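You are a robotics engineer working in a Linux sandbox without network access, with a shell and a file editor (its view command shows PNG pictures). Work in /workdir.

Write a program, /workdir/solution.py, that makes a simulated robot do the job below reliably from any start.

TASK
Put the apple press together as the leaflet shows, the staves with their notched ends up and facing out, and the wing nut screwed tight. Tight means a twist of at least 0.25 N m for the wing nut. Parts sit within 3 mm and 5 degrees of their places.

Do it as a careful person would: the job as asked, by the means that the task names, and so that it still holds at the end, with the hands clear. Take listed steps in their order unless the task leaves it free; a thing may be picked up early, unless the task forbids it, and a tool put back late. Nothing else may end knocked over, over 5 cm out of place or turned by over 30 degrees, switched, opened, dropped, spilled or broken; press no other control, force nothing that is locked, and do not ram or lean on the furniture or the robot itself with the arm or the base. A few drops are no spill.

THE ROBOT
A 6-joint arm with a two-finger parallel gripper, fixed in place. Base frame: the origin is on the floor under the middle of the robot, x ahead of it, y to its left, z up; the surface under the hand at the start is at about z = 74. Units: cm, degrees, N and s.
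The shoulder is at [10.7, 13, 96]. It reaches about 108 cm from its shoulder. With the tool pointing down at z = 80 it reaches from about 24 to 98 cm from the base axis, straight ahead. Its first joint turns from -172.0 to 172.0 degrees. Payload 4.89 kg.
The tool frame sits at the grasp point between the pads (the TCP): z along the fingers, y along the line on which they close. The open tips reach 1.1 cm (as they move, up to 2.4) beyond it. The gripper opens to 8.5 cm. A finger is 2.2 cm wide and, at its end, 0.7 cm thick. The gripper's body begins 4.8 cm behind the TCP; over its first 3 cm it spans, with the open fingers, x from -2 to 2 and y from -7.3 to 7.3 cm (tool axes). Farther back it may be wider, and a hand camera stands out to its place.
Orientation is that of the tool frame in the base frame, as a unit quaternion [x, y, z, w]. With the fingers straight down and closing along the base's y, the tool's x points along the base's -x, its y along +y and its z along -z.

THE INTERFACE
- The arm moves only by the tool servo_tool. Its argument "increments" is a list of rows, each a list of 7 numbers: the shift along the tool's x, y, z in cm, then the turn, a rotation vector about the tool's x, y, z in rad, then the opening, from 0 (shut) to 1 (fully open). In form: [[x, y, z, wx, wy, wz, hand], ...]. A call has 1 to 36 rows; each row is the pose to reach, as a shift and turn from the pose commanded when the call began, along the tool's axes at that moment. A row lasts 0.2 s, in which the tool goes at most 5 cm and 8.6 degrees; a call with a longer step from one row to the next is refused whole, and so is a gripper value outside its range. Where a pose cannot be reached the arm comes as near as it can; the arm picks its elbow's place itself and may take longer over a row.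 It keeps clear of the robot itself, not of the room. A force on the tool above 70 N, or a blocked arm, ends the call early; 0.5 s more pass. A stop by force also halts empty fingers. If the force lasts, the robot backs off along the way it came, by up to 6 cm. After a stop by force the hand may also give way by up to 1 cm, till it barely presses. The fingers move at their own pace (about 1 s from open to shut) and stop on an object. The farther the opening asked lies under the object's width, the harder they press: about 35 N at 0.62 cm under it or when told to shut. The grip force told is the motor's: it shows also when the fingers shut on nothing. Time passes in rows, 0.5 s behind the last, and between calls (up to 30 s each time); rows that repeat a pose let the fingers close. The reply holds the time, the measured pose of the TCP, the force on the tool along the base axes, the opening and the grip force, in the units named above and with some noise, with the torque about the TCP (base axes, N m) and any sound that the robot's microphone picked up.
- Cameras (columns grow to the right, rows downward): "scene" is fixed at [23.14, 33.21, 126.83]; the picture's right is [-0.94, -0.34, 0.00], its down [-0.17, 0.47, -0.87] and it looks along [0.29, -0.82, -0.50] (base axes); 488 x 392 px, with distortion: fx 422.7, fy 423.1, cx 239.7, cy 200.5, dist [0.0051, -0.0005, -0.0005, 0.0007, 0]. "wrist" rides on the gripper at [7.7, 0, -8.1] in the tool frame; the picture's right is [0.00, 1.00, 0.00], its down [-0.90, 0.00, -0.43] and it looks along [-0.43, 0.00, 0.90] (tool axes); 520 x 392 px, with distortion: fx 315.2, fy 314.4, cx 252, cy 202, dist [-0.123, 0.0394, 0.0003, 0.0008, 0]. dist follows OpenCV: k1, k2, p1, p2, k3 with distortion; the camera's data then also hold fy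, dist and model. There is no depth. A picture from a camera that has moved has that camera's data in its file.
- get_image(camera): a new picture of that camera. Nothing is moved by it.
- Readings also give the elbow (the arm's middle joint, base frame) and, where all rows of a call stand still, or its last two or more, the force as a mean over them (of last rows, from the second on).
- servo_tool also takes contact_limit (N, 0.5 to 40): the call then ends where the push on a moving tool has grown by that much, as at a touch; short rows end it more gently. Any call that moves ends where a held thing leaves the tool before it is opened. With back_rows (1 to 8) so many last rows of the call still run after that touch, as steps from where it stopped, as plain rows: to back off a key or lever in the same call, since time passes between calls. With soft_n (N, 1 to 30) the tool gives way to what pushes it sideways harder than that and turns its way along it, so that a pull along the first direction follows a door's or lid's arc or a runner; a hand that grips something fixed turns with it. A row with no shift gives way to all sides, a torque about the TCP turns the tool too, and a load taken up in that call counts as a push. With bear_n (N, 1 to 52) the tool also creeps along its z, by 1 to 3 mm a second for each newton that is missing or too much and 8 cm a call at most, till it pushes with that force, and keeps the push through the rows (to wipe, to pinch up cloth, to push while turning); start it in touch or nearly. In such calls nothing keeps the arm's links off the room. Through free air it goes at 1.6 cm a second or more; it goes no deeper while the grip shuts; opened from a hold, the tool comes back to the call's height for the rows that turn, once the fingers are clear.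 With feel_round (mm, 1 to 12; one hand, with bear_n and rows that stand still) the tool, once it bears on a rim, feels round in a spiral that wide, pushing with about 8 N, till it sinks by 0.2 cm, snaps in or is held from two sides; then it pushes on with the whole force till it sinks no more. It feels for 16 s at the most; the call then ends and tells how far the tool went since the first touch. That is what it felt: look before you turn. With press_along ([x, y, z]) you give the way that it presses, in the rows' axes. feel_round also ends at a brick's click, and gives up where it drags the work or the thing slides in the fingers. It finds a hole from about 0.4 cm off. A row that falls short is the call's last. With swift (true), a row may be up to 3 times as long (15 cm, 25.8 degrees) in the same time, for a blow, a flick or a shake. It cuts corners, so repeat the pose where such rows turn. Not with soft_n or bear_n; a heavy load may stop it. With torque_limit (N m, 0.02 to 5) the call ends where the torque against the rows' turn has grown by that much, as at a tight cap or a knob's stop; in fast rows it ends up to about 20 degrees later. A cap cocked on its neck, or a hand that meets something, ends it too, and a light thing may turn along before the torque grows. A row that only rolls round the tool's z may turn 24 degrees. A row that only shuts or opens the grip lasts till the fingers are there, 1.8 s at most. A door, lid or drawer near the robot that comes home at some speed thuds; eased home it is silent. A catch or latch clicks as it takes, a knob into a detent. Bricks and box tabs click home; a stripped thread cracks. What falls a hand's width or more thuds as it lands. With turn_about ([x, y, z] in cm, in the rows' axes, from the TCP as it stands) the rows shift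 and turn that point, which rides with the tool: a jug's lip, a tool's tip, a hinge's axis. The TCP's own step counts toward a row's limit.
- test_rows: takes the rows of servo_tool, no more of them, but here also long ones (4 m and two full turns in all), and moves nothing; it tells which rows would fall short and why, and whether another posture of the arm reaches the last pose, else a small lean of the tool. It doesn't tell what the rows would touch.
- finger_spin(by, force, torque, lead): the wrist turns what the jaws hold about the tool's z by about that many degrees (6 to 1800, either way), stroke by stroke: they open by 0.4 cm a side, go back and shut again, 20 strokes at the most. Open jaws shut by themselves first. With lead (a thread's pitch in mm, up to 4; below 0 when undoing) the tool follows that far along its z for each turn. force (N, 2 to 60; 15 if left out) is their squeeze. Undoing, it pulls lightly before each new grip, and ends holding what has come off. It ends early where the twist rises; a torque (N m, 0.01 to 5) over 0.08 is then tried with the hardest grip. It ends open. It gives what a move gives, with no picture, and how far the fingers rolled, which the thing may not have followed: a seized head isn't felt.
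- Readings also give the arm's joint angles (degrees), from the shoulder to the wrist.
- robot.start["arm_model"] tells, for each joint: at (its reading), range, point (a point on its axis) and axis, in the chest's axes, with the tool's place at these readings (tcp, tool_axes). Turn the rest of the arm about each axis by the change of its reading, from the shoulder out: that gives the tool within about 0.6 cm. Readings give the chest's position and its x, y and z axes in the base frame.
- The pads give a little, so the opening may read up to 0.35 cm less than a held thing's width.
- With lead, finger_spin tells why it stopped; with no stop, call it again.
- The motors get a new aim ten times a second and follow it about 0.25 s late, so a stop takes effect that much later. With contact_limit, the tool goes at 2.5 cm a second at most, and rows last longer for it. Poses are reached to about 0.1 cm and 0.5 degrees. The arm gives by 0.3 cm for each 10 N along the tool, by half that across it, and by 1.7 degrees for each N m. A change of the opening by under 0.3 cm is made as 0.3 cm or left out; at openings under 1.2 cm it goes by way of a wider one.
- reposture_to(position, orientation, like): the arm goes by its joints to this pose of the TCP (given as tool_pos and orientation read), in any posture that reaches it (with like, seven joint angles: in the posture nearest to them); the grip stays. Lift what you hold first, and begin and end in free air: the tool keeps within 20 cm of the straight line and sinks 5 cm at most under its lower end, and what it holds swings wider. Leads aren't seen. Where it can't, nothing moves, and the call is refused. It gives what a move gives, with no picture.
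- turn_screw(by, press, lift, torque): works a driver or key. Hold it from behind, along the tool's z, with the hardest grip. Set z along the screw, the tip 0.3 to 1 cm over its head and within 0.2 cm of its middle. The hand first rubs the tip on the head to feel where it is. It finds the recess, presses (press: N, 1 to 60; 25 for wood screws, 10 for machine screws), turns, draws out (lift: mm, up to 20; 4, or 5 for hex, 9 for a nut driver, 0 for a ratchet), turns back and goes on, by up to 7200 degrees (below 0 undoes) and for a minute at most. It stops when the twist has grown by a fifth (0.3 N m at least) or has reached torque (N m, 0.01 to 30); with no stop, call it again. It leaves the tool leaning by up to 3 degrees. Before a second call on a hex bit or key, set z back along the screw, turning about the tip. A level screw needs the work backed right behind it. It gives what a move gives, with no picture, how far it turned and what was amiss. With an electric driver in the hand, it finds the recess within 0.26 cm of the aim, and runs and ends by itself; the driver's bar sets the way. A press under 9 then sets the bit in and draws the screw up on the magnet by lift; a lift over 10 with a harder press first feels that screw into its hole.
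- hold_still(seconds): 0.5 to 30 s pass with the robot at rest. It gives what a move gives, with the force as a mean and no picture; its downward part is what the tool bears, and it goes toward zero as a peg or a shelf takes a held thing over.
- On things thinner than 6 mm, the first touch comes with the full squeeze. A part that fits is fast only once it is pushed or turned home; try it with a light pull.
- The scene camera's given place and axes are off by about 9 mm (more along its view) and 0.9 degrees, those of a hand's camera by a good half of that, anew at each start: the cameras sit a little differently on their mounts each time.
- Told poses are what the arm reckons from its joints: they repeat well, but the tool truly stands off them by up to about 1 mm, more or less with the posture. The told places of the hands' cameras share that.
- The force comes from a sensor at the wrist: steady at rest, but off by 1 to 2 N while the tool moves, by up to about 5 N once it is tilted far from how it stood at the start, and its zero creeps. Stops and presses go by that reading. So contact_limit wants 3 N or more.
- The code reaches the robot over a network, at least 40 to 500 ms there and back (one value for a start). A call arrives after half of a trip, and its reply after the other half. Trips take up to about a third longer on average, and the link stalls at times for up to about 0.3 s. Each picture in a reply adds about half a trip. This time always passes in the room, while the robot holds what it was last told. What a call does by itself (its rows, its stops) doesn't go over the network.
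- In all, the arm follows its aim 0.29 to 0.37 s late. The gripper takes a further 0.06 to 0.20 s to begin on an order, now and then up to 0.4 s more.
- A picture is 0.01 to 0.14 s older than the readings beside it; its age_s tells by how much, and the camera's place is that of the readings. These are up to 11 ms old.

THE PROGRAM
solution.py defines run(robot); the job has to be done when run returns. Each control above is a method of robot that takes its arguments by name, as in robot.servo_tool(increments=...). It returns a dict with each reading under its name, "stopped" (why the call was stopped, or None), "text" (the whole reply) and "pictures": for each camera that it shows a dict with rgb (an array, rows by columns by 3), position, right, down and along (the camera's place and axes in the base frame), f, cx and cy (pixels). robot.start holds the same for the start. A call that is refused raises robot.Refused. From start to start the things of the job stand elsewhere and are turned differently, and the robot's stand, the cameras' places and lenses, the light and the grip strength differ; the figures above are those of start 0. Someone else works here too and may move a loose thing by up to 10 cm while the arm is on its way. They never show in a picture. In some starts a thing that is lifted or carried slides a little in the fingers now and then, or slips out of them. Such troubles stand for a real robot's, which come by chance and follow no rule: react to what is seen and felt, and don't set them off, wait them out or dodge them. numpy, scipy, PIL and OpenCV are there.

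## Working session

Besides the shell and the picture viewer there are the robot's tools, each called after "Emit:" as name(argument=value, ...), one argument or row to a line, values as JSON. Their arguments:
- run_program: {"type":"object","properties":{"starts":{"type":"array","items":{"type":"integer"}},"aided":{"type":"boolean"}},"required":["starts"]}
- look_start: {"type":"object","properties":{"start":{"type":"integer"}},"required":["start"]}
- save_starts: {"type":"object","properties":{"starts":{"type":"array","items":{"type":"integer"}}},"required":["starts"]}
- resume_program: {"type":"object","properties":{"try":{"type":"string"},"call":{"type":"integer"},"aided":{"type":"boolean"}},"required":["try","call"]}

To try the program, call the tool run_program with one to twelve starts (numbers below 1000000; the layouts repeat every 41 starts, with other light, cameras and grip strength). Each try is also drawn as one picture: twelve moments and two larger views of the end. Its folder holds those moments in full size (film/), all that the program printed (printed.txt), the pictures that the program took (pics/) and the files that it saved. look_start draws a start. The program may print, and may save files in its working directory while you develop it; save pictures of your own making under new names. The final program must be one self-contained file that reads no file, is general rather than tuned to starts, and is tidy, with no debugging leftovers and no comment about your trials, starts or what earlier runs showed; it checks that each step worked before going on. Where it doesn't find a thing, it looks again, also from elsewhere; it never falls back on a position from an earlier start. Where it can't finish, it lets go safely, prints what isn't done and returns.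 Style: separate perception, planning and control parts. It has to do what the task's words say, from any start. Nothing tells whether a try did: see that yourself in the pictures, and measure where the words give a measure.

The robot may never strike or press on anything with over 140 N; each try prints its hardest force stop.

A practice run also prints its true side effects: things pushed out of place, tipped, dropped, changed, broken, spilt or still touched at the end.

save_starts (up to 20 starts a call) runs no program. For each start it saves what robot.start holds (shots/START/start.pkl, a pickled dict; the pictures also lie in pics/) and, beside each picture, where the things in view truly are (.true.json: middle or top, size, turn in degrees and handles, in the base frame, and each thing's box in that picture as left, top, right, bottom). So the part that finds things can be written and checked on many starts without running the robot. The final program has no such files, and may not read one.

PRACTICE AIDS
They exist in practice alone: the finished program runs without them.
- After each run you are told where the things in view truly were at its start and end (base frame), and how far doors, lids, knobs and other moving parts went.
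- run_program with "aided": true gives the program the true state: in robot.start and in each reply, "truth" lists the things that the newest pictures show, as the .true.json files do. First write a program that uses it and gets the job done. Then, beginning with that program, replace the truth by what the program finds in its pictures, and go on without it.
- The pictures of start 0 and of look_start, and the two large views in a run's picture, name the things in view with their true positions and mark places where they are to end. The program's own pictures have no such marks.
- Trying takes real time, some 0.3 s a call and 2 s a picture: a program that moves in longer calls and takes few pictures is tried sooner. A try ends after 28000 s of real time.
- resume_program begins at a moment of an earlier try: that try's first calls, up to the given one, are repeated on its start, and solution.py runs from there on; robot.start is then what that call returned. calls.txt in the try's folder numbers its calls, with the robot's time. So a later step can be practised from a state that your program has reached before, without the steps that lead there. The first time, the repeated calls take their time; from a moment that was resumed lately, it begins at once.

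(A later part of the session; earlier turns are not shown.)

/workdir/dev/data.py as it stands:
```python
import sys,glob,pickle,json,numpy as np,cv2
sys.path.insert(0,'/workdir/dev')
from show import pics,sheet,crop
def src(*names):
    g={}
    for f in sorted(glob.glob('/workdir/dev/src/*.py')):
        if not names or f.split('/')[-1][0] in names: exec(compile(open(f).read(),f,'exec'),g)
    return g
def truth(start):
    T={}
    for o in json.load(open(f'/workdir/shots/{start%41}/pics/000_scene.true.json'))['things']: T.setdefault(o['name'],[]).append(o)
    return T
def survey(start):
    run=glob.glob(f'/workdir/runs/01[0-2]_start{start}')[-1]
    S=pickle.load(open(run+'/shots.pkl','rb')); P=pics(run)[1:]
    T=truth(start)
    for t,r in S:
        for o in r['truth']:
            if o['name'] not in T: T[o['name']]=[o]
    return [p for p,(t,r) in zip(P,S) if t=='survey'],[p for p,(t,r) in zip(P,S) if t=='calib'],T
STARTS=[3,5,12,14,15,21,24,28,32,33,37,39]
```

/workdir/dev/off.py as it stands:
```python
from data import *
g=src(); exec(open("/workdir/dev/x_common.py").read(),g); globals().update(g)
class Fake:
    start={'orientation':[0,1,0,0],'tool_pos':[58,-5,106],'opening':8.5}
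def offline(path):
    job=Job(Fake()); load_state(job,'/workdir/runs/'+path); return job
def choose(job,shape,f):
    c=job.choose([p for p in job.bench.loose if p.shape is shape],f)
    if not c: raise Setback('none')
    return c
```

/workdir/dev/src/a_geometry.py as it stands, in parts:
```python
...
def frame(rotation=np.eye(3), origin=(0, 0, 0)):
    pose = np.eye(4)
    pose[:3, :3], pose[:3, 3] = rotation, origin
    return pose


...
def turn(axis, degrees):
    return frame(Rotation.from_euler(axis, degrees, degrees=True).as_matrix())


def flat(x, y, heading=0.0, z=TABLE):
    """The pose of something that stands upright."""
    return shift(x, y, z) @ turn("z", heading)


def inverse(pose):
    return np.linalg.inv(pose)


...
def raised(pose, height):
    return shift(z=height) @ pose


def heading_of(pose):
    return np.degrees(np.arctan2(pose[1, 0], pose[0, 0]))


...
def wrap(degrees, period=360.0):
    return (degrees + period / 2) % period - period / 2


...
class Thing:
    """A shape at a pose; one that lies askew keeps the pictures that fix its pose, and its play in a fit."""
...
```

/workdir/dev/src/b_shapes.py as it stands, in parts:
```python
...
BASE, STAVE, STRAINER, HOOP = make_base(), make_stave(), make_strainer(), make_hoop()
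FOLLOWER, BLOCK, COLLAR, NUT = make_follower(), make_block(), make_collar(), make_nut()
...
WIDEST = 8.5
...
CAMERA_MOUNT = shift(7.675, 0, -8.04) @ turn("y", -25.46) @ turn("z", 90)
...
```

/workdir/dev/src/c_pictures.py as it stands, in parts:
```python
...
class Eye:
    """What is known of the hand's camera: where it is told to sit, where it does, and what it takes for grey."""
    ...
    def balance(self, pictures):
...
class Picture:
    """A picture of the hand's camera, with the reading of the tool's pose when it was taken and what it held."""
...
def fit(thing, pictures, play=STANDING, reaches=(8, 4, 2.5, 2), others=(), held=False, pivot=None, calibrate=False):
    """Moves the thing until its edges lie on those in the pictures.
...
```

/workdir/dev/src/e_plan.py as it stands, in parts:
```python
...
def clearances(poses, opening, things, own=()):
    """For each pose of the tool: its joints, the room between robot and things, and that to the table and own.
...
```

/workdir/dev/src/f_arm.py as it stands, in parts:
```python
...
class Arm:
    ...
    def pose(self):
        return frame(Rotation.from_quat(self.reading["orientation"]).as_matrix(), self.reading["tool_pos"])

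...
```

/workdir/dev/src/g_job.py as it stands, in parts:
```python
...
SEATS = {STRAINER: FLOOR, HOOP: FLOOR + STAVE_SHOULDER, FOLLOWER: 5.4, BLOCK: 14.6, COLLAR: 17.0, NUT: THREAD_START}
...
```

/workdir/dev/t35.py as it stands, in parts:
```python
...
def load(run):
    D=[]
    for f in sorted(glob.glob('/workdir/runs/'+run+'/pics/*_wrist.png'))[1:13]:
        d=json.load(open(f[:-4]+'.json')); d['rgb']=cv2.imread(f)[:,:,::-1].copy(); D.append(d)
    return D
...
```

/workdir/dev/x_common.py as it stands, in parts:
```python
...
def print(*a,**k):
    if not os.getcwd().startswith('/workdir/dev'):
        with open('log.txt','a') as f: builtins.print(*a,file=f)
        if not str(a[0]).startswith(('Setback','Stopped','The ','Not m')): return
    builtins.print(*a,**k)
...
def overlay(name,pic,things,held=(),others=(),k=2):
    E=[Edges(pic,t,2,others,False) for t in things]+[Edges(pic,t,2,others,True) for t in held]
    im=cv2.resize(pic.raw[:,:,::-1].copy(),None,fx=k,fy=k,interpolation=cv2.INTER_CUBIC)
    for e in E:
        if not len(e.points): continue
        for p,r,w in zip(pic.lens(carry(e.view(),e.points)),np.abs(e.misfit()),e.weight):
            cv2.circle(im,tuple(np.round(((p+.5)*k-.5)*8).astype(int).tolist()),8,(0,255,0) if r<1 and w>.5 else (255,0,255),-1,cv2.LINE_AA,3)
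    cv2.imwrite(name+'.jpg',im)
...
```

```bash
cd /workdir; sed -n 292,316p dev/src/e_plan.py; cat dev/src/c_pictures.py
```

```text
    poses = arm_at(np.linspace(a, b, 400))[0]
    moved = np.linalg.norm(np.diff(poses[:, :3, 3], axis=0), axis=1)
    turned = np.degrees(np.linalg.norm(np.diff(poses[:, :3, :3], axis=0), axis=(1, 2)) / np.sqrt(2))
    way = np.cumsum(np.maximum(moved / 1.7, turned / 3.2))
    picked = np.searchsorted(way, np.linspace(0, way[-1], int(way[-1]) + 2)[1:-1])
    return np.concatenate([poses[picked + 1], goal[None]])


def aloft(pose, height):
    """The pose raised to a height, and drawn in or out as far as it takes to be in easy reach."""
    if pose[2, 3] >= height:
        return pose
    out = unit((pose[:3, 3] - SHOULDER) * [1, 1, 0])
    pulls = np.array([0, -1, 1, -2, 2, -4, 4, -6, 6, -9, 9, -12, 12, -16, -20])
    poses = np.array([shift(*(pull * out + (height - pose[2, 3]) * UP)) @ pose for pull in pulls])
    joints = joints_for(poses)
    cost = np.nan_to_num(np.abs(pulls) + 3 * strain(joints), nan=np.inf)
    return poses[cost.argmin()] if np.isfinite(cost.min()) else None


def passable(path, opening, things, held, margin):
    """Whether robot and load keep the margin along a path; straight above its ends less will do."""
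    path = path[np.isfinite(joints_for(path[:3])[:, 0]).argmax():]  # it may begin just beyond the reach reckoned with
    joints, room, under = clearances(path, opening, things)
    if np.isnan(joints).any() or np.abs(np.diff(joints, axis=0)).max() > 30:
# =============================================================================
# Perception: pictures, colours and the fitting of shapes to edges
# =============================================================================

# Hue is (G - B) / (R - B) and saturation (R - B) / R, with the table taken as grey.
# Each colour: the ranges of hue and of saturation that belong to it.
COLOURS = {
    "red": ((-0.15, 0.18), (0.30, 1.10)),
    "walnut": ((0.325, 0.44), (0.30, 0.64)),
    "oak": ((0.385, 0.535), (0.45, 0.90)),
    "beech": ((0.44, 0.60), (0.36, 0.68)),
    "pine": ((0.555, 0.70), (0.24, 0.52)),
    "brass": ((0.53, 1.10), (0.20, 1.10)),
    "floor": ((0.20, 0.335), (0.40, 0.80)),
}


def step(values, edge, width):
    return np.clip((values - edge) / width + 0.5, 0, 1)


def sample(image, pixels):
    """The image's values at pixel positions (any leading shape), interpolated."""
    where = np.ascontiguousarray(pixels.reshape(-1, 2), np.float32)
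    padded = np.zeros((-(-len(where) // 1024) * 1024 or 1024, 2), np.float32)
    padded[:len(where)] = where
    values = cv2.remap(image, padded.reshape(-1, 1024, 2), None, cv2.INTER_LINEAR, borderMode=cv2.BORDER_REPLICATE)
    return values.reshape(-1, *image.shape[2:])[:len(where)].reshape(*pixels.shape[:-1], *image.shape[2:])


def dark_spots(image):
    """Where the image has small round dark spots."""
    logarithm, found = np.log(image + 0.1), 0
    for size in (0.8, 2.0, 3.5):
        smooth = cv2.GaussianBlur(logarithm, (0, 0), size)
        xx, yy, xy = (cv2.Sobel(smooth, -1, a, b) / 4 for a, b in ((2, 0), (0, 2), (1, 1)))
        found = np.maximum(found, (size ** 2 + 1) * ((xx + yy) / 2 - 1.5 * np.hypot((xx - yy) / 2, xy)))
    return step(found, 0.04, 0.04)


class Eye:
    """What is known of the hand's camera: where it is told to sit, where it does, and what it takes for grey."""

    def __init__(self):
        self.told, self.mount, self.grey = CAMERA_MOUNT, CAMERA_MOUNT, None

    def learn_told(self, pictures):
        """Takes the mount that the robot reckons with from the places told with some pictures."""
        offsets = [to_twist(inverse(picture.reading @ CAMERA_MOUNT) @ picture.told) for picture in pictures]
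        self.told = self.mount = CAMERA_MOUNT @ from_twist(np.mean(offsets, 0))

    def balance(self, pictures):
        pixels = np.concatenate([picture.raw[:240:3, ::3].reshape(-1, 3) for picture in pictures]).astype(float) + 1
        pixels = pixels[(pixels.min(1) > 0.72 * pixels.max(1)) & (pixels.max(1) > 70) & (pixels.max(1) < 245)]
        tint = np.log(pixels / pixels[:, 1:2])
        middle = np.median(tint, 0)
        for reach in (0.06, 0.04, 0.03, 0.03):
            middle = np.median(tint[np.abs(tint - middle).max(1) < reach], 0)
        self.grey = np.exp(middle)


class Picture:
    """A picture of the hand's camera, with the reading of the tool's pose when it was taken and what it held."""

    def __init__(self, data, eye, reading, opening, load=None):
        self.eye, self.reading, self.opening, self.load = eye, reading, opening, load
        axes = np.array([data["right"], data["down"], data["along"]], float).T
        self.raw, self.told = np.asarray(data["rgb"]), frame(Rotation.from_matrix(axes).as_matrix(), data["position"])
        self.focal = np.array([data["f"], data.get("fy", data["f"])], float)
        self.centre = np.array([data["cx"], data["cy"]], float)
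        self.distortion = np.array(data.get("dist", np.zeros(5)), float)
        self.size = np.array(self.raw.shape[1::-1])

    @property
    def tool(self):
        """The tool's pose by the camera's told place, which is given more exactly than the reading."""
        return self.told @ inverse(self.eye.told)

    @property
    def camera(self):
        return self.tool @ self.eye.mount

    def lens(self, points):
        """Pixels of points given in the camera's axes; far off for those out of view."""
        depth = np.maximum(points[..., 2], 1e-3)
        x, y = np.clip(points[..., 0] / depth, -1.6, 1.6), np.clip(points[..., 1] / depth, -1.6, 1.6)
        k1, k2, p1, p2, k3 = self.distortion
        r = x * x + y * y
        bulge = 1 + r * (k1 + r * (k2 + r * k3))
        u = x * bulge + 2 * p1 * x * y + p2 * (r + 2 * x * x)
        v = y * bulge + p1 * (r + 2 * y * y) + 2 * p2 * x * y
        return np.stack([u, v], -1) * self.focal + self.centre

    def project(self, points):
        return self.lens(carry(inverse(self.camera), points))

    def within(self, pixels, margin=2):
        return ((pixels > margin) & (pixels < self.size - 1 - margin)).all(-1)

    def shows(self, pixels):
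        """Whether pixels lie in the picture, clear of the fingers and their load."""
        return self.within(pixels) & (sample(self.map("hand"), pixels) < 0.5)

    def paint(self, shape, pose, mask=None):
        """The mask of a shape whose pose is given in the base frame."""
        mask = np.zeros(self.size[::-1], np.float32) if mask is None else mask
        view = inverse(self.camera) @ pose
        for solid in shape.solids:
            points = carry(view, np.r_[solid.corners, spread(solid.starts, solid.ends, 1.5)[0]])
            points = points[points[:, 2] > 1]
            if len(points) > 2:
                hull = cv2.convexHull(np.round(self.lens(points) * 8).astype(np.int32))
                cv2.fillConvexPoly(mask, hull, 1.0, shift=3)
        return mask

    @functools.lru_cache(64)
    def map(self, name):
        return self.make_map(name).astype(np.float32)

    def make_map(self, name):
        """The picture in balanced colours ("rgb"), or for each pixel how well it fits the name, from 0 to 1."""
        if name in ("fingers", "hand"):
            mask = self.paint(make_hand(round(min(self.opening, WIDEST), 1)), self.tool)
            if name == "hand" and self.load:
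                self.paint(self.load.shape, self.tool @ self.load.pose, mask)
            return cv2.dilate(mask, np.ones((9, 9), np.uint8))
        if name == "rgb":
            rgb = self.raw / self.eye.grey
            level = rgb[:250:2, ::2].reshape(-1, 3)
            level = level[(np.ptp(level, axis=1) < 0.07 * level[:, 1]) & (level[:, 1] > 55), 1]
            return rgb / (np.median(level) if len(level) > 500 else 125.0)
        red, green, blue = cv2.split(cv2.GaussianBlur(self.map("rgb"), (0, 0), 0.7))
        saturation = (red - blue) / (red + 0.02)
        grey = 1 - step(np.abs(saturation), 0.2, 0.1)
        if name == "iron":
            ground = cv2.blur(cv2.morphologyEx(green, cv2.MORPH_CLOSE, np.ones((35, 35), np.uint8)), (15, 15))
            return grey * (1 - step(green / ground.clip(0.6, 1.1), 0.70, 0.2))
        if name == "steel":
            return grey * cv2.dilate(dark_spots(green), np.ones((5, 5), np.uint8))
        if name == "table":
            return (1 - step(np.abs(saturation), 0.06, 0.03)) * step(green, 0.55, 0.1)
        if name == "paper":
            return step(saturation, 0.055, 0.03) * (1 - step(saturation, 0.2, 0.04)) * step(green, 1.05, 0.15)
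        if name == "empty":
            return np.maximum(self.map("table"), cv2.erode(self.map("floor"), np.ones((3, 3), np.uint8)))
        (hue_low, hue_high), (low, high) = COLOURS[name]
        hue = (green - blue) / np.maximum(red - blue, 0.02)
        glare = step(self.raw[..., :2].min(2), 238.0, 12) * (name == "brass")
        return np.maximum(glare, step(hue, hue_low, 0.04) * (1 - step(hue, hue_high, 0.04))
                          * step(saturation, low, 0.08) * (1 - step(saturation, high, 0.08)) * step(red, 0.13, 0.06))


LONG_EDGE = 8  # the errors along one straight edge go together, so it is worth only so many points


class Edges:
    """The edges of a thing in one picture: where its shape puts them, and where they are seen."""

    def __init__(self, picture, thing, reach, others=(), held=False):
        self.picture, self.thing, self.held = picture, thing, held
        view = self.view()
        eye = inverse(view)[:3, 3]
        spacing = 3.0 * np.linalg.norm(eye - thing.shape.middle) / picture.focal[0]
        points, tangent, outward, kind = thing.shape.edges(eye, spacing)
        pixels = picture.lens(carry(view, points))
        along = picture.lens(carry(view, points + 0.01 * unit(tangent))) - pixels
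        keep = picture.within(pixels, 4) & (np.linalg.norm(along, axis=1) > 1e-3)
        along = along / np.maximum(np.linalg.norm(along, axis=1, keepdims=True), 1e-9)
        normal = along[:, ::-1] * [1, -1]
        out = picture.lens(carry(view, points + 0.01 * unit(outward))) - pixels
        normal *= np.where((normal * out).sum(1) < 0, -1, 1)[:, None]
        if not held:
            keep &= picture.shows(pixels)
        elif thing.shape is not PAD_MARKS:
            keep &= (sample(picture.map("fingers"), pixels) < 0.5) | (kind == CREASE)
        world = picture.camera @ view
        for other in others:
            if other is not thing and keep.any():
                relative = inverse(other.pose) @ world
                keep[keep] = ~other.shape.hides(carry(relative, eye), carry(relative, points[keep]), 0.05)
        self.points, self.normal, self.kind = points[keep], normal[keep], kind[keep, None]
        self.worth = np.minimum(1, LONG_EDGE * spacing / np.linalg.norm(tangent[keep], axis=1))
        self.seen, self.weight = self.search(pixels[keep], along[keep], reach)

    def view(self):
        """The thing's pose in the camera's axes; a held thing's pose is in the tool's frame."""
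        camera = self.picture.eye.mount if self.held else self.picture.camera
        return inverse(camera) @ self.thing.pose

    def search(self, pixels, along, reach):
        """Looks across each expected edge for a change of colour of the right kind."""
        if not len(pixels):
            return pixels, np.zeros(0)
        offsets = np.arange(-reach - 2, reach + 2.01, 0.5)
        lines = pixels[:, None] + offsets[:, None] * self.normal[:, None]
        picture, colour = self.picture, self.thing.shape.colour
        rgb = sum(sample(picture.map("rgb"), lines + side * along[:, None]) for side in (-0.7, 0.7)) / 2
        slope = (rgb[:, 2:] - rgb[:, :-2])[:, 3:-3]
        strength = np.linalg.norm(slope, axis=2)
        score = np.where(self.kind == CREASE, strength, np.maximum(-slope @ [0.7, 0.5, 0.3], 0))
        if (self.kind == OUTLINE).any():
            belongs = sample(picture.map(colour), lines)
            leaves = np.clip(belongs[:, :-8] - belongs[:, 8:], 0, 1)
            outline = strength * leaves
            if colour == "iron":
                outline = np.maximum(outline, slope.mean(2))
            if colour == "brass" and self.held:
                outline = strength
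            score = np.where(self.kind == OUTLINE, outline, score)
        strength = np.where(self.kind == SHADE, score, strength)
        peak = np.zeros(score.shape, bool)
        peak[:, 1:-1] = (strength[:, 1:-1] >= strength[:, :-2]) & (strength[:, 1:-1] > strength[:, 2:])
        offsets = offsets[4:-4]
        rank = np.sqrt(score) * peak * np.exp(-0.5 * (offsets / (0.8 * reach)) ** 2)
        best = np.clip(rank.argmax(1), 1, len(offsets) - 2)
        rows = np.arange(len(best))
        before, at, after = (strength[rows, best + k] for k in (-1, 0, 1))
        finer = np.clip(0.5 * (before - after) / np.minimum(before - 2 * at + after, -1e-6), -0.5, 0.5)
        weight = step(score[rows, best] * peak[rows, best], 0.06, 0.06)
        return pixels + (offsets[best] + 0.5 * finer)[:, None] * self.normal, weight

    def misfit(self):
        return ((self.picture.lens(carry(self.view(), self.points)) - self.seen) * self.normal).sum(1)

    def slopes(self):
        """How the misfit changes with a twist of the thing and with one of the camera."""
        view = self.view()
        inside = carry(view, self.points)
        at = self.picture.lens(inside)
        slope = np.stack([((self.picture.lens(inside + 1e-3 * axis) - at) * self.normal).sum(1) / 1e-3
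                          for axis in np.eye(3)], 1)
        local = slope @ view[:3, :3]
        return np.c_[local, np.cross(self.points, local)], -np.c_[slope, np.cross(inside, slope)]

    def agreement(self, tolerance=1.0):
        """The number of edge points that are seen where the shape puts them, and of all.

        Of a held thing the long edges count for less, for they look the same when it slides.
        """
        worth = self.worth if self.held else np.ones(len(self.points))
        return ((np.abs(self.misfit()) < tolerance) * self.weight) @ worth, worth.sum()


# How far a pose may be off in a fit: along three axes, and about them in radians.
STANDING = np.array([3.0, 3.0, 0.003, 0.0005, 0.0005, 0.5])
UNMOVED = np.array([0.15, 0.15, 0.003, 0.0005, 0.0005, 0.02])
ANY_WAY = np.array([2.0, 2.0, 2.0, 0.3, 0.3, 0.3])
MOUNT_PLAY = np.array([0.5, 0.5, 0.5, 0.012, 0.012, 0.012])
EDGE_NOISE = 1.0


def fit(thing, pictures, play=STANDING, reaches=(8, 4, 2.5, 2), others=(), held=False, pivot=None, calibrate=False):
    """Moves the thing until its edges lie on those in the pictures.

    play is how far it may be off along and about the axes that its pose is given in (turning
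    about pivot); with calibrate the camera's mount is found as well.  Returns the share of its
    edges that is then seen in place.
    """
    eye, prior = pictures[0].eye, thing.pose.copy()
    axes = np.kron(np.eye(4), prior[:3, :3])
    axes[6:, 6:] = np.eye(6)
    axes[:3, 3:6] = prior[:3, :3] @ np.cross(thing.shape.middle if pivot is None else pivot, np.eye(3))
    firmness = axes.T @ np.diag(1 / np.r_[play, MOUNT_PLAY if calibrate else np.full(6, 1e-6)] ** 2) @ axes
    for reach in reaches:
        found = [Edges(picture, thing, reach, others, held) for picture in pictures]
        found = [edges for edges in found if len(edges.points)]
        marks = [Edges(picture, Thing(PAD_MARKS, np.eye(4)), reach, held=True) for picture in pictures[:3 * calibrate]]
        for scale in (0.5 * reach, 0.35 * reach, 0.25 * reach):
            off = np.r_[to_twist(inverse(prior) @ thing.pose), to_twist(inverse(eye.told) @ eye.mount) * calibrate]
            normal, right = firmness, firmness @ off
            for edges in found + marks:
                misfit, slopes = edges.misfit(), np.hstack(edges.slopes())
                slopes[:, :6] *= edges.thing is thing
                weight = edges.weight * edges.worth / (1 + (misfit / scale) ** 2) ** 2 / EDGE_NOISE ** 2
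                normal = normal + slopes.T @ (slopes * weight[:, None])
                right = right + slopes.T @ (misfit * weight)
            change = -np.linalg.solve(normal, right)
            thing.pose = thing.pose @ from_twist(change[:6])
            if calibrate:
                eye.mount = eye.mount @ from_twist(change[6:])
    good, total = np.sum([edges.agreement() for edges in found] + [(0, 0)], axis=0)
    return good / max(total, 25)
```

```bash
cd /workdir/dev; cat > t40.py <<'E'
from off import *
import json
r='/workdir/runs/059_start492027/pics/'
base=Thing(BASE,flat(64.3,-13.7,-87))
block=Thing(BLOCK,raised(base.pose,SEATS[BLOCK])@turn("z",90))
collar=Thing(COLLAR,raised(base.pose,SEATS[COLLAR]))
hoop=Thing(HOOP,raised(base.pose,SEATS[HOOP])@turn("z",90))
for n in ('416','419','423','426','430'):
    j=json.load(open(r+n+'_wrist.json'))
    cam=frame(Rotation.from_matrix(np.array([j['right'],j['down'],j['along']]).T).as_matrix(),j['position'])
    tool=cam@inverse(CAMERA_MOUNT)
    print(n,tool[:3,3],[(t.shape.name,clearances(tool[None],WIDEST,[t])[1].round(2)) for t in (base,hoop,block,collar)])
E
python3 t40.py; cat src/d_find.py
```

```text
416 [ 60.9   -5.36 101.69] [('base', array([4.])), ('hoop', array([4.])), ('block', array([4.])), ('collar', array([4.]))]
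419 [74.51 -1.47 93.98] [('base', array([4.])), ('hoop', array([4.])), ('block', array([4.])), ('collar', array([4.]))]
423 [ 73.7  -10.81  94.  ] [('base', array([4.])), ('hoop', array([4.])), ('block', array([1.94])), ('collar', array([4.]))]
426 [76.99 -7.21 94.72] [('base', array([4.])), ('hoop', array([4.])), ('block', array([3.68])), ('collar', array([4.]))]
430 [66.35 -5.45 91.77] [('base', array([0.94])), ('hoop', array([3.09])), ('block', array([0.5])), ('collar', array([0.93]))]
# =============================================================================
# Perception: finding things on the table
# =============================================================================

AREA = np.array([(-25.0, -125.0), (130.0, 125.0)])
ROBOT_FOOT = 60.0
LAYERS = np.array([0.4, 1.1, 1.9, 3.2, 5.0, 7.0, 8.8, 10.3])


def aim_of(camera):
    """The point just over the table at which a fixed camera looks."""
    eye, along = np.array(camera["position"]), np.array(camera["along"])
    return eye + along * (TABLE + 6 - eye[2]) / along[2]


def resting(shape, tilt=np.eye(4)):
    """The shape, tilted so, on the table with its middle over the origin."""
    middle, lowest = carry(tilt, shape.middle), carry(tilt, shape.corners)[:, 2].min()
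    return shift(-middle[0], -middle[1], TABLE - lowest) @ tilt


class Volume:
    """A grid over a stretch of the table, and where each of its points lies in some pictures."""

    def __init__(self, pictures, low, high, layers=LAYERS, cell=0.5):
        self.low, self.cell, self.layers = np.array(low, float), cell, layers
        self.points = grid(*(np.arange(a, b, cell) for a, b in zip(low, high)), [TABLE])[:, :, 0].astype(np.float32)
        self.views, self.made = [], {}
        for picture in pictures:
            rough = self.points[::8, ::8]
            inside = np.any([picture.within(picture.project(rough + z * UP), -60) for z in layers[[0, -1]]], 0)
            if inside.any():
                window = tuple(slice(max(8 * index.min() - 8, 0), 8 * index.max() + 8) for index in np.nonzero(inside))
                pixels = np.array([picture.project(self.points[window] + z * UP) for z in layers], np.float32)
                self.views.append((picture, (slice(None), *window), pixels, picture.shows(pixels)))
        self.count = self.votes(lambda picture: np.ones(picture.size[::-1], np.float32))

    def votes(self, map_of):
        """At each point, the sum over the pictures of a map's value."""
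        total = np.zeros((len(self.layers), *self.points.shape[:2]), np.float32)
        for picture, window, pixels, shown in self.views:
            total[window] += sample(map_of(picture), pixels) * shown
        return total

    def evidence(self, colour):
        """Near 1 where all pictures show the colour; below zero where they show the bare table."""
        if colour not in self.made:
            votes = self.votes(lambda picture: picture.map(colour))
            if colour != "steel":
                votes -= self.votes(lambda picture: picture.map("empty") * (1 - picture.map(colour)))
            self.made[colour] = votes / (self.count + 0.3)
        return self.made[colour]

    def candidates(self, shape, rest, headings, count):
        """The likeliest poses of a shape that lies on the table as rest says."""
        evidence = self.evidence(shape.colour)
        span = np.arange(-1, 1.001, 1 / np.ceil((shape.radius + 2) / self.cell))
        span *= self.cell / (span[1] - span[0])
        scores = np.zeros((len(headings), *evidence.shape[1:]), np.float32)
        for score, heading in zip(scores, headings):
            around = carry(inverse(turn("z", heading) @ rest), grid(span, span, TABLE + self.layers))
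            distance = shape.distance(around)
            inside = (distance < 0.15) & (distance > -3.0)
            shell = (distance > 0.8) & (distance < 2.0) & inside.any((0, 1))
            for k in np.nonzero(inside.any((0, 1)))[0]:
                score += cv2.filter2D(evidence[k], -1, np.float32(inside[..., k] / inside.sum()))
                score -= cv2.filter2D(evidence[k].clip(0), -1, np.float32(0.7 * shell[..., k] / shell.sum()))
        best, found = scores.max(0), []
        peaks = np.argwhere((best == ndimage.maximum_filter(best, 5)) & (best > 0.08))
        for i, j in peaks[np.argsort(-best[tuple(peaks.T)])][:count]:
            found.append(flat(*self.points[i, j, :2], headings[scores[:, i, j].argmax()], 0) @ rest)
        return found


def belied(thing, pictures, others, least):
    """Whether the pictures should show the thing well, but have less than a share of its edges in place."""
    good, total = np.sum([Edges(picture, thing, 3, others).agreement(2) for picture in pictures] + [(0, 0)], axis=0)
    log("    support %s %.2f of %d" % (thing.shape.name, good / max(total, 1), total))  #D
    return total > 50 and good < least * total


def in_view(thing, pictures):
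    return [picture for picture in pictures if picture.within(picture.project(thing.middle), -40)]


def spun(pose, shape, degrees):
    """The pose turned about the upright through the shape's middle."""
    middle = shift(*carry(pose, shape.middle))
    return middle @ turn("z", degrees) @ inverse(middle) @ pose


def turned_about_middle(shape, axis, degrees):
    return shift(*shape.middle) @ turn(axis, degrees) @ shift(*-shape.middle)


def best_fit(shape, poses, pictures, others=(), reaches=(5, 3, 2), play=STANDING):
    """Fits the shape from each pose; returns the best thing, and the share of its edges that is seen."""
    fits = []
    for pose in poses:
        thing = Thing(shape, pose)
        showing = in_view(thing, pictures)
        fits.append((thing, fit(thing, showing, play, reaches, others) if showing else 0))
    return max(fits, key=lambda found: found[1], default=(None, 0))


def room_at(points, things):
    """The distance of each point from the nearest of the things; below zero inside one."""
    distances = [thing.shape.distance(carry(inverse(thing.pose), points)) for thing in things]
    return np.min(distances, 0) if things else np.full(points.shape[:-1], 99.0)


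def overlaps(thing, others):
    inner = (thing.shape.corners + thing.shape.middle) / 2
    return room_at(carry(thing.pose, np.r_[inner, thing.shape.middle[None]]), others).min() < -0.1


Look = namedtuple("Look", "headings spins reaches")
ROUND, TWOFOLD, ALL_WAYS = (0,), range(0, 180, 10), range(0, 360, 10)
LOOKS = {
    LEAFLET: Look(range(0, 360, 6), (0, 180), (25, 15, 8, 4, 2)),
    HOLDER: Look(TWOFOLD, (0,), (8, 5, 3, 2)),
    FOLLOWER: Look(ROUND, (0,), (6, 3, 2)),
    BLOCK: Look(TWOFOLD, (0,), (6, 3, 2)),
    HOOP: Look(TWOFOLD, (0, -7, 7, -14, 14), (6, 4, 3, 2)),
    STRAINER: Look(ROUND, (0, 11, 22, 33), (5, 3, 2)),
    COLLAR: Look(ROUND, (0,), (6, 3, 2)),
    NUT: Look(ALL_WAYS, (0, 180), (6, 3, 2)),
    STAVE: Look(TWOFOLD, (0, -20, 20, 180, 160, 200), (6, 4, 3, 2)),
}


def usual_rest(shape):
    return resting(shape, turn("x", 90 * (shape is NUT)))


def find(shape, volume, pictures, others, number=1, least=0.4):
    """Finds up to a number of things of one shape, at rest on the table, that are not among the others."""
    look, found, kept = LOOKS[shape], [], []
    for pose in volume.candidates(shape, usual_rest(shape), look.headings, 2 * number + 3):
        if not overlaps(Thing(shape, pose), others):
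            poses = [spun(pose, shape, degrees) for degrees in look.spins]
            found.append(best_fit(shape, poses, pictures, others, look.reaches))
    for thing, share in sorted(found, key=lambda pair: -pair[1]):
        if share > least and len(kept) < number and not overlaps(thing, [*others, *kept]):
            kept.append(thing)
    return kept


def promise(picture, shape, others):
    """A map: 1 where the shape's colour shows and no known thing explains it, below 0 where the shape can't be."""
    explained, covered = picture.map("hand").copy(), picture.map("hand").copy()
    for thing in others:
        mask = picture.paint(thing.shape, thing.pose)
        alike = thing.shape.colour in (shape.colour, "paper")
        covered = np.maximum(covered, mask)
        explained = np.maximum(explained, mask if alike else mask * (picture.map(thing.shape.colour) > 0.3))
    colour = picture.map(shape.colour)
    if shape.colour == "steel":
        colour = cv2.morphologyEx(colour, cv2.MORPH_CLOSE, np.ones((13, 13), np.uint8))
    else:
        colour = np.where(cv2.dilate(explained, np.ones((5, 5), np.uint8)) > 0, np.minimum(colour, 0), colour)
    possible = np.max([picture.map(shape.colour), colour, covered], 0)
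    away = cv2.distanceTransform(np.uint8(possible < 0.5), cv2.DIST_L2, 3)
    return cv2.blur(colour, (3, 3)) - np.minimum(away / 4, 2)


OTHER_RESTS = {
    STAVE: [turn("y", 90), turn("y", -90), turn("x", 90), turn("x", -90), turn("x", 180)],
    STRAINER: [turn("x", 180)],
    FOLLOWER: [FOLLOWER_ON_SIDE],
    BLOCK: [turn("x", 90), turn("y", 90)],
    NUT: [np.eye(4), turn("x", -90)],
}


def rests_near(thing):
    """The poses in which a thing would be at rest on the table, about where it is and pointing as it does."""
    poses = []
    for rest in [usual_rest(thing.shape), *(resting(thing.shape, tilt) for tilt in OTHER_RESTS.get(thing.shape, ()))]:
        axis = turn("y", -90 * (abs(rest[2, 2]) < 0.7))
        heading = heading_of(thing.pose @ axis) - heading_of(rest @ axis)
        poses += [flat(*thing.middle[:2], heading + half, 0) @ rest for half in (0, 180)]
    return poses


class Hunt:
    """The search for one thing about a point, however it may lie."""

    def __init__(self, shape, pictures, others, point, clutter=()):
        self.shape, self.pictures, self.others, self.area = shape, pictures, others, (point[:2] - 32, point[:2] + 32)
        self.maps = {picture: promise(picture, shape, others) for picture in pictures}
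        skin = np.concatenate([solid.skin(0.8) for solid in shape.solids])
        self.skin = np.random.default_rng(0).permutation(skin)[:80]
        self.volume = Volume(pictures, *self.area, np.arange(0.4, 24, 0.8), 0.8)
        self.cells = self.volume.points + self.volume.layers[:, None, None, None] * UP
        self.room = room_at(self.cells, [*others, *clutter])

    def worth(self, points):
        """How well sets of points cover the promise of the pictures and keep out of other things."""
        index = (points - self.cells[0, 0, 0])[..., [2, 0, 1]].reshape(-1, 3).T / self.volume.cell
        room = ndimage.map_coordinates(self.room, index, order=1, mode="nearest").reshape(points.shape[:-1])
        worth = 4 * room.clip(-1, 0)
        for picture, values in self.maps.items():
            pixels = picture.project(points)
            worth += sample(values, pixels) * picture.within(pixels) / len(self.maps)
        return worth.mean(-1)

    def swarm(self):
        """Poses of any tilt that have much worth, found by trial from the cells where the promise is greatest."""
        random, skin = np.random.default_rng(0), self.skin - self.shape.middle
        votes = self.volume.votes(self.maps.get) * (self.room > 0.2)
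        seeds = self.cells[votes > max(1.2, 0.6 * votes.max())]
        if not len(seeds):
            return []

        def rated(turns, middles):
            points = skin @ turns.swapaxes(-1, -2) + middles[..., None, :]
            lift = np.clip(TABLE - points[..., 2].min(-1), 0, None)[..., None] * UP
            return self.worth(points + lift[..., None, :]), turns, middles + lift

        turns = Rotation.from_quat(random.normal(size=(8000, 4))).as_matrix()
        anchors = np.einsum("ijk,ik->ij", turns, random.choice(skin, len(turns)))
        worth, turns, middles = rated(turns, random.choice(seeds, len(turns)) - anchors)
        best = np.argsort(-worth)[:40]
        turns, middles = turns[best], middles[best]
        for size in np.geomspace(1.0, 0.1, 24):
            steps = size * random.normal(size=(40, 24, 6)) * (np.arange(24) > 0)[:, None]
            nudges = Rotation.from_rotvec(0.3 * steps[..., 3:].reshape(-1, 3)).as_matrix().reshape(40, 24, 3, 3)
            tried = rated(nudges @ turns[:, None], middles[:, None] + 0.7 * steps[..., :3])
            worth, turns, middles = (values[np.arange(40), tried[0].argmax(1)] for values in tried)
        poses = []
        for k in np.argsort(-worth):
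            pose = frame(turns[k], middles[k]) @ shift(*-self.shape.middle)
            if not any(gap(pose, other)[0] < 1.5 and gap(pose, other)[1] < 25 for other in poses):
                poses.append(pose)
        return poses[:5]

    def fits(self, poses, play):
        """The fits from these poses that the pictures bear out and that rest on something, with their marks."""
        found = []
        for pose in poses:
            thing, share = best_fit(self.shape, [pose], self.pictures, self.others, (6, 4, 3, 2), play)
            points = carry(thing.pose, 0.9 * self.skin + 0.1 * self.shape.middle)
            worth, room = self.worth(points), np.minimum(room_at(points, self.others), points[:, 2] - TABLE)
            if share > 0.4 and worth > 0.08 and -0.7 < room.min() < 0.9:
                thing.note = "%.2f %.2f %.2f" % (share, worth, room.min())  #D
                thing.play = play
                found.append((share + 0.2 * worth + 0.03 * thing.pose[2, 2] + 0.05 * (play is STANDING), thing))
        return sorted(found, key=lambda pair: -pair[0])

    def result(self, guesses=()):
        """The thing, or None if it is not there."""
        shape, look = self.shape, LOOKS[self.shape]
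        usual = Volume(self.pictures, *self.area).candidates(shape, usual_rest(shape), look.headings, 12)
        usual = [pose for pose in usual if not overlaps(Thing(shape, pose), self.others)][:2]
        usual = [spun(pose, shape, degrees) for pose in usual for degrees in look.spins]
        tilted = [*guesses, *self.swarm()]
        flips = [turned_about_middle(shape, axis, angle) for axis, angle in zip("xxyz", (0, 180, 180, 180))]
        nudges = [turned_about_middle(shape, axis, angle) for axis in "xyz" for angle in (-30, -12, 12, 30)]
        free = self.fits(usual + [pose @ flip for pose in tilted for flip in flips], ANY_WAY)
        leads = [thing for _, thing in free[:1]] + [Thing(shape, pose) for pose in tilted[:2]]
        lying = self.fits(usual + [pose for lead in leads for pose in rests_near(lead)], STANDING)
        for changes in (nudges, flips, nudges):
            if free and not (lying and lying[0][0] > 1.0):
                free += self.fits([free[0][1].pose @ change for change in changes], ANY_WAY)
                free.sort(key=lambda pair: -pair[0])
        thing = max(lying + free, key=lambda pair: pair[0], default=(0, None))[1]
        if thing:  #D
            log("  hunt %s %.2f" % (shape.name, max(m for m, _ in lying + free)), thing.middle, "down", thing.pose[2, :3], "free" * (thing.play is ANY_WAY), thing.note)  #D
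        if thing and (thing.play is ANY_WAY or lean_of(thing.pose @ inverse(usual_rest(shape))) > 5):
            thing.askew = self.pictures
        return thing


FAST = np.array([0.08, 0.06, 0.08, 0.01, 0.01, 0.01])
SLACK = np.array([0.3, 0.06, 0.3, 0.01, 0.08, 0.01])


class Load(Thing):
    """A part between the fingers; its pose is in the tool's frame."""

    def __init__(self, shape, pose, width):
        super().__init__(shape, pose)
        self.width = width

    def turn_round(self, picture, others):
        """Turns a stave that is held by its head round, if that is what the picture shows; returns whether it is."""
        other = self.pose @ shift(STAVE_HEAD) @ turn("z", 180) @ shift(-STAVE_HEAD)
        shares = [fit(Thing(STAVE, pose), [picture], FAST, (3, 2), others, held=True) for pose in (self.pose, other)]
        if shares[1] > max(shares[0] + 0.1, 0.35):
            self.pose = other
        return self.pose is other

    def follow(self, picture, others, doubt=1.0):
        """Follows the part if it has slid down or swung between the pads; returns the share of it that is seen.

        The fit is less exact than the pose known from the grasp, so a change has to be clear, by the doubt.
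        """
        down = -picture.tool[2, :3] * [1, 0, 1]

        def sight(depth, angle, play, reaches):
            seen = Thing(self.shape, shift(*depth * down) @ turn("y", angle) @ self.pose)
            return fit(seen, [picture], play, reaches, others, held=True, pivot=inverse(self.pose)[:3, 3]), seen

        options = [(sight(0, 0, FAST, (3, 2))[0], self.pose)]
        for depth in np.arange(0.2, 1.7, 0.2):
            share, seen = sight(depth, 0, FAST, (4, 2))
            options.append((share - 0.05 * doubt, shift(*((seen.middle - self.middle) @ down) * down) @ self.pose))
        for depth, angle in itertools.product((0, 0.5), (0, -5, 5, -12, 12)):
            share, seen = sight(depth, angle, SLACK, (6, 3, 2))
            options.append((share - 0.15 * doubt, seen.pose))
        share, pose = max(options, key=lambda option: option[0])
        log("  held %.2f %.2f %.2f" % (options[0][0], max(o[0] for o in options[1:9]), max(o[0] for o in options[9:])), loc(self.pose, pose))  #D
        self.pose = pose
        overlay("%04d_held" % picture.time, picture, [], [self], others)  #D
        return share


def table_in(pictures):
    """The upright prism over the table's top."""
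    volume = Volume(pictures, *AREA, layers=np.ones(1), cell=2.0)
    bare = volume.votes(lambda picture: cv2.blur(picture.map("table"), (5, 5)))[0] > 0.6
    patches = ndimage.label(ndimage.binary_opening(bare, np.ones((3, 3))))[0]
    top = volume.points[patches == np.bincount(patches[patches > 0], minlength=2).argmax()]
    return Solid(np.r_[top - 50 * UP, top + 50 * UP])


class Clutter:
    """Whatever else stands on the table or behind it: the space that no picture shows as empty or as a known thing."""

    def __init__(self, pictures, known, table):
        self.cell, heights = 2.0, np.arange(1.0, 40, 2.0)
        volume = Volume(pictures, *AREA, layers=heights, cell=self.cell)

        def unexplained(picture):
            mask = picture.map("empty").copy()
            for thing in known:
                picture.paint(thing.shape, thing.pose, mask)
            return 1 - cv2.dilate(cv2.blur(mask, (3, 3)), np.ones((7, 7), np.uint8))

        empty = volume.votes(lambda picture: cv2.blur(picture.map("empty"), (7, 7))) > 0.8
        foot = (volume.votes(unexplained)[0] > 0.6) & ~empty[0]
        reach = np.linalg.norm(volume.points[..., :2], axis=2, keepdims=True).clip(1)
        nearer = volume.points * (1 - 12 * np.array([1, 1, 0]) / reach)
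        foot &= (np.minimum(table.distance(volume.points), table.distance(nearer)) < -1) & (reach[..., 0] > ROBOT_FOOT)
        filled = ndimage.binary_opening(foot, np.ones((2, 2))) & ~np.logical_or.accumulate(empty, 0)
        filled[0, 0, 0] = True
        self.field = (ndimage.distance_transform_edt(~filled) - 1) * self.cell
        self.origin = np.array([TABLE + heights[0], *AREA[0]])

    def distance(self, points):
        index = (points[..., [2, 0, 1]] - self.origin) / self.cell
        above = np.maximum(index[..., 0] - len(self.field) + 1, 0) * self.cell
        found = ndimage.map_coordinates(self.field, index.reshape(-1, 3).T, order=1, mode="nearest")
        return found.reshape(above.shape) + above
```

```bash
cd /workdir/dev; cat > t41.py <<'E'
from off import *
import json
from PIL import Image
r='/workdir/runs/059_start492027/pics/'
eye=Eye(); eye.grey=np.ones(3)
def pic(n):
    j=json.load(open(r+n+'_wrist.json')); j['rgb']=np.array(Image.open(r+n+'_wrist.png').convert('RGB'))
    return Picture(j,eye,np.eye(4),WIDEST)
P={n:pic(n) for n in ('404','408','411','416','419','423','426','430','450','455','458')}
eye.balance(list(P.values()))
base=Thing(BASE,flat(64.3,-13.7,-87))
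print(fit(base,list(P.values()),reaches=(10,6,3,2),calibrate=True),base.pose[:3,3],heading_of(base.pose))
ims=[]
for n,p in P.items():
    block=Thing(BLOCK,raised(base.pose,SEATS[BLOCK])@turn("z",90))
    collar=Thing(COLLAR,raised(base.pose,SEATS[COLLAR]))
    res=[]
    for a in (0,10,20):
        t=Thing(BLOCK,block.pose@turn('z',a))
        s=fit(t,[p],np.array([.1,.1,.003,.0005,.0005,.2]),(6,3,2),[collar,base])
        res.append((round(float(s),2),round(float(wrap(heading_of(t.pose)-heading_of(block.pose))),1)))
    print(n,res)
    if n in('423','426','430','450'):
        overlay('/workdir/v/o'+n,p,[block],others=[collar,base],k=1.5); ims.append(cv2.imread('/workdir/v/o%s.jpg'%n))
cv2.imwrite('/workdir/v/o.png',np.vstack([np.hstack(ims[:2]),np.hstack(ims[2:])]))
E
python3 t41.py
```

```text
0.28267795113288585 [ 64.32 -13.64  74.  ] -86.56194514593035
404 [(0.02, -2.8), (0.0, 10.0), (0.02, 20.5)]
408 [(0.03, -1.3), (0.01, 6.6), (0.04, 22.3)]
411 [(0.03, -3.3), (0.01, 10.2), (0.0, 20.0)]
416 [(0.0, -0.2), (0.0, 10.4), (0.02, 24.5)]
419 [(0.0, 0.0), (0.0, 10.0), (0.0, 20.0)]
423 [(0.01, 0.6), (0.0, 8.7), (0.02, 16.9)]
426 [(0.0, 0.0), (0.0, 10.0), (0.02, 20.5)]
430 [(0.01, 3.7), (0.05, 10.5), (0.02, 20.2)]
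450 [(0.07, -8.8), (0.0, 10.0), (0.0, 20.0)]
455 [(0.02, 2.3), (0.03, 10.2), (0.04, 18.5)]
458 [(0.0, 0.0), (0.0, 10.1), (0.02, 27.1)]
```

View /workdir/v/o.png

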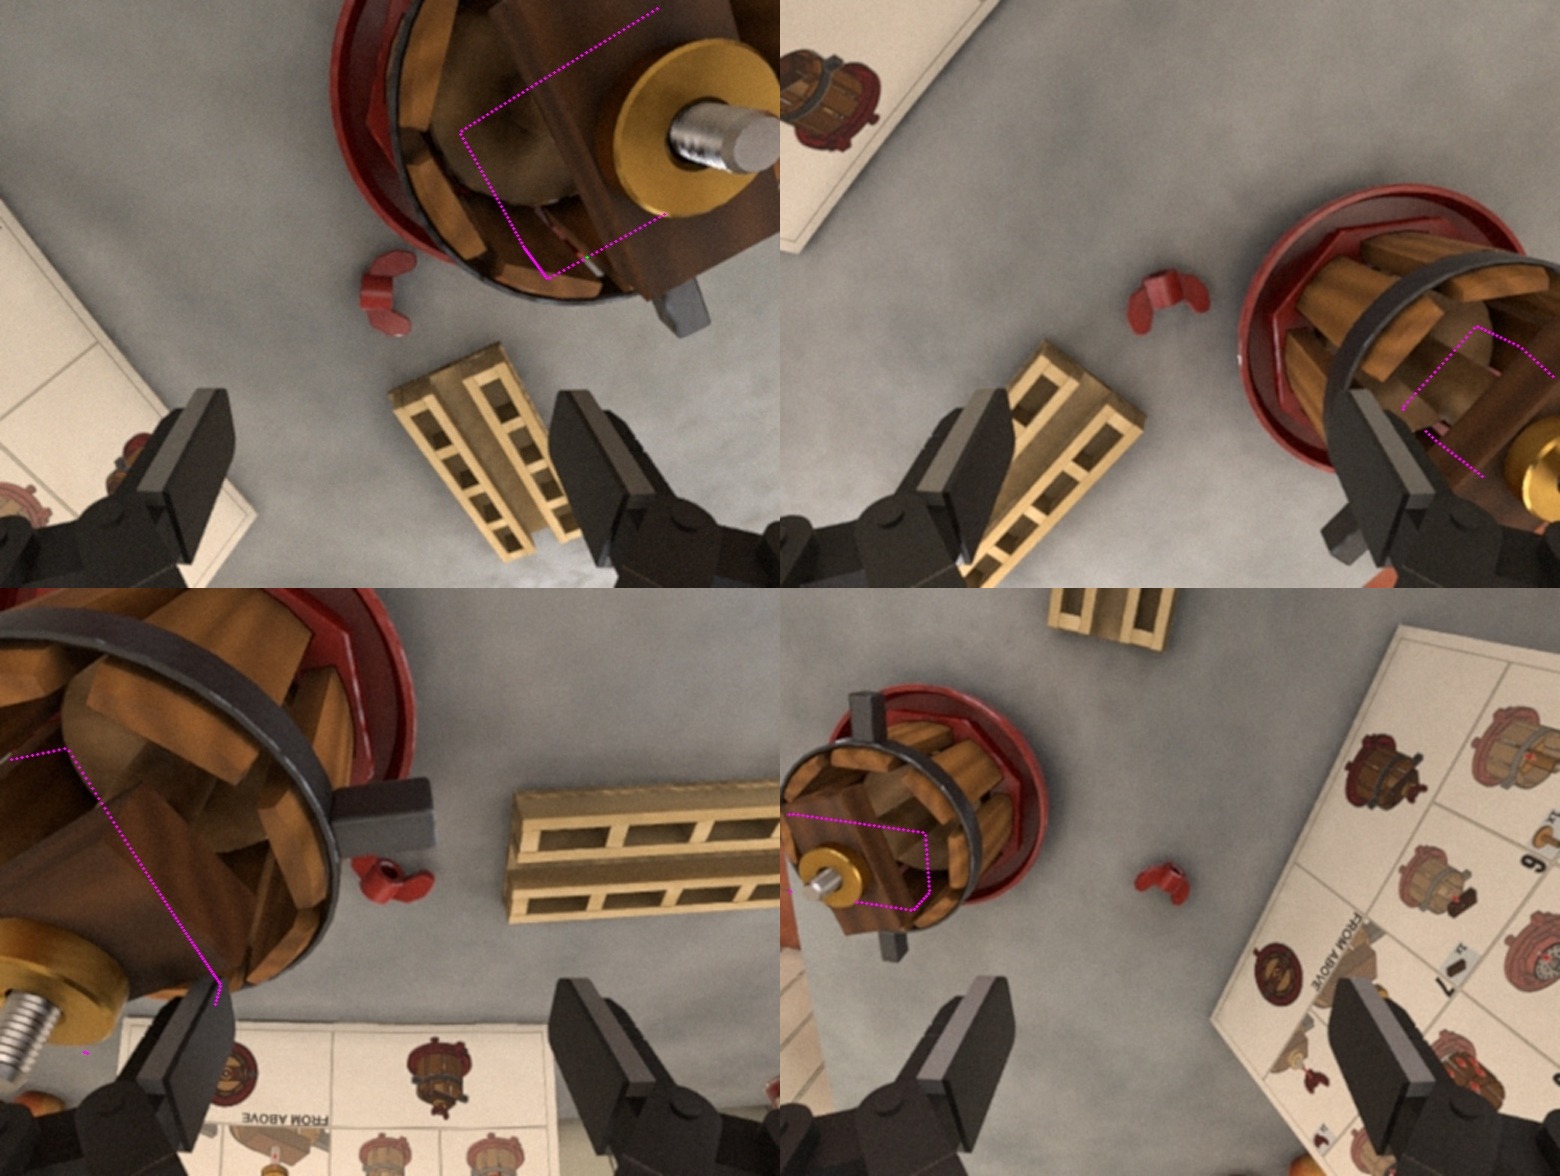

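```bash
cd /workdir/dev; sed -i 's/flat(64.3,-13.7,-87)/flat(64.3,-13.7,183)/' t40.py t41.py; python3 t40.py; python3 t41.py
```

```text
416 [ 60.9   -5.36 101.69] [('base', array([4.])), ('hoop', array([4.])), ('block', array([4.])), ('collar', array([4.]))]
419 [74.51 -1.47 93.98] [('base', array([4.])), ('hoop', array([4.])), ('block', array([4.])), ('collar', array([4.]))]
423 [ 73.7  -10.81  94.  ] [('base', array([4.])), ('hoop', array([4.])), ('block', array([2.71])), ('collar', array([4.]))]
426 [76.99 -7.21 94.72] [('base', array([4.])), ('hoop', array([4.])), ('block', array([4.])), ('collar', array([4.]))]
430 [66.35 -5.45 91.77] [('base', array([0.94])), ('hoop', array([3.07])), ('block', array([-0.53])), ('collar', array([0.93]))]
0.31077628514977296 [ 64.33 -13.64  74.  ] -176.63254500454454
404 [(0.67, -2.0), (0.65, -1.6), (0.09, 16.5)]
408 [(0.63, -0.5), (0.44, 1.5), (0.09, 20.5)]
411 [(0.62, -0.7), (0.66, -0.5), (0.09, 8.2)]
416 [(0.58, 0.0), (0.57, 0.1), (0.07, 21.0)]
419 [(0.79, -0.7), (0.81, -0.3), (0.24, 12.3)]
423 [(0.64, 0.0), (0.65, 0.0), (0.03, 21.0)]
426 [(0.61, 0.1), (0.61, 0.4), (0.02, 19.9)]
430 [(0.04, 2.4), (0.11, 13.1), (0.56, 18.2)]
450 [(0.14, 7.6), (0.68, 18.4), (0.68, 18.5)]
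455 [(0.09, 3.9), (0.71, 18.3), (0.71, 18.4)]
458 [(0.12, -3.2), (0.44, 20.0), (0.44, 20.4)]
```

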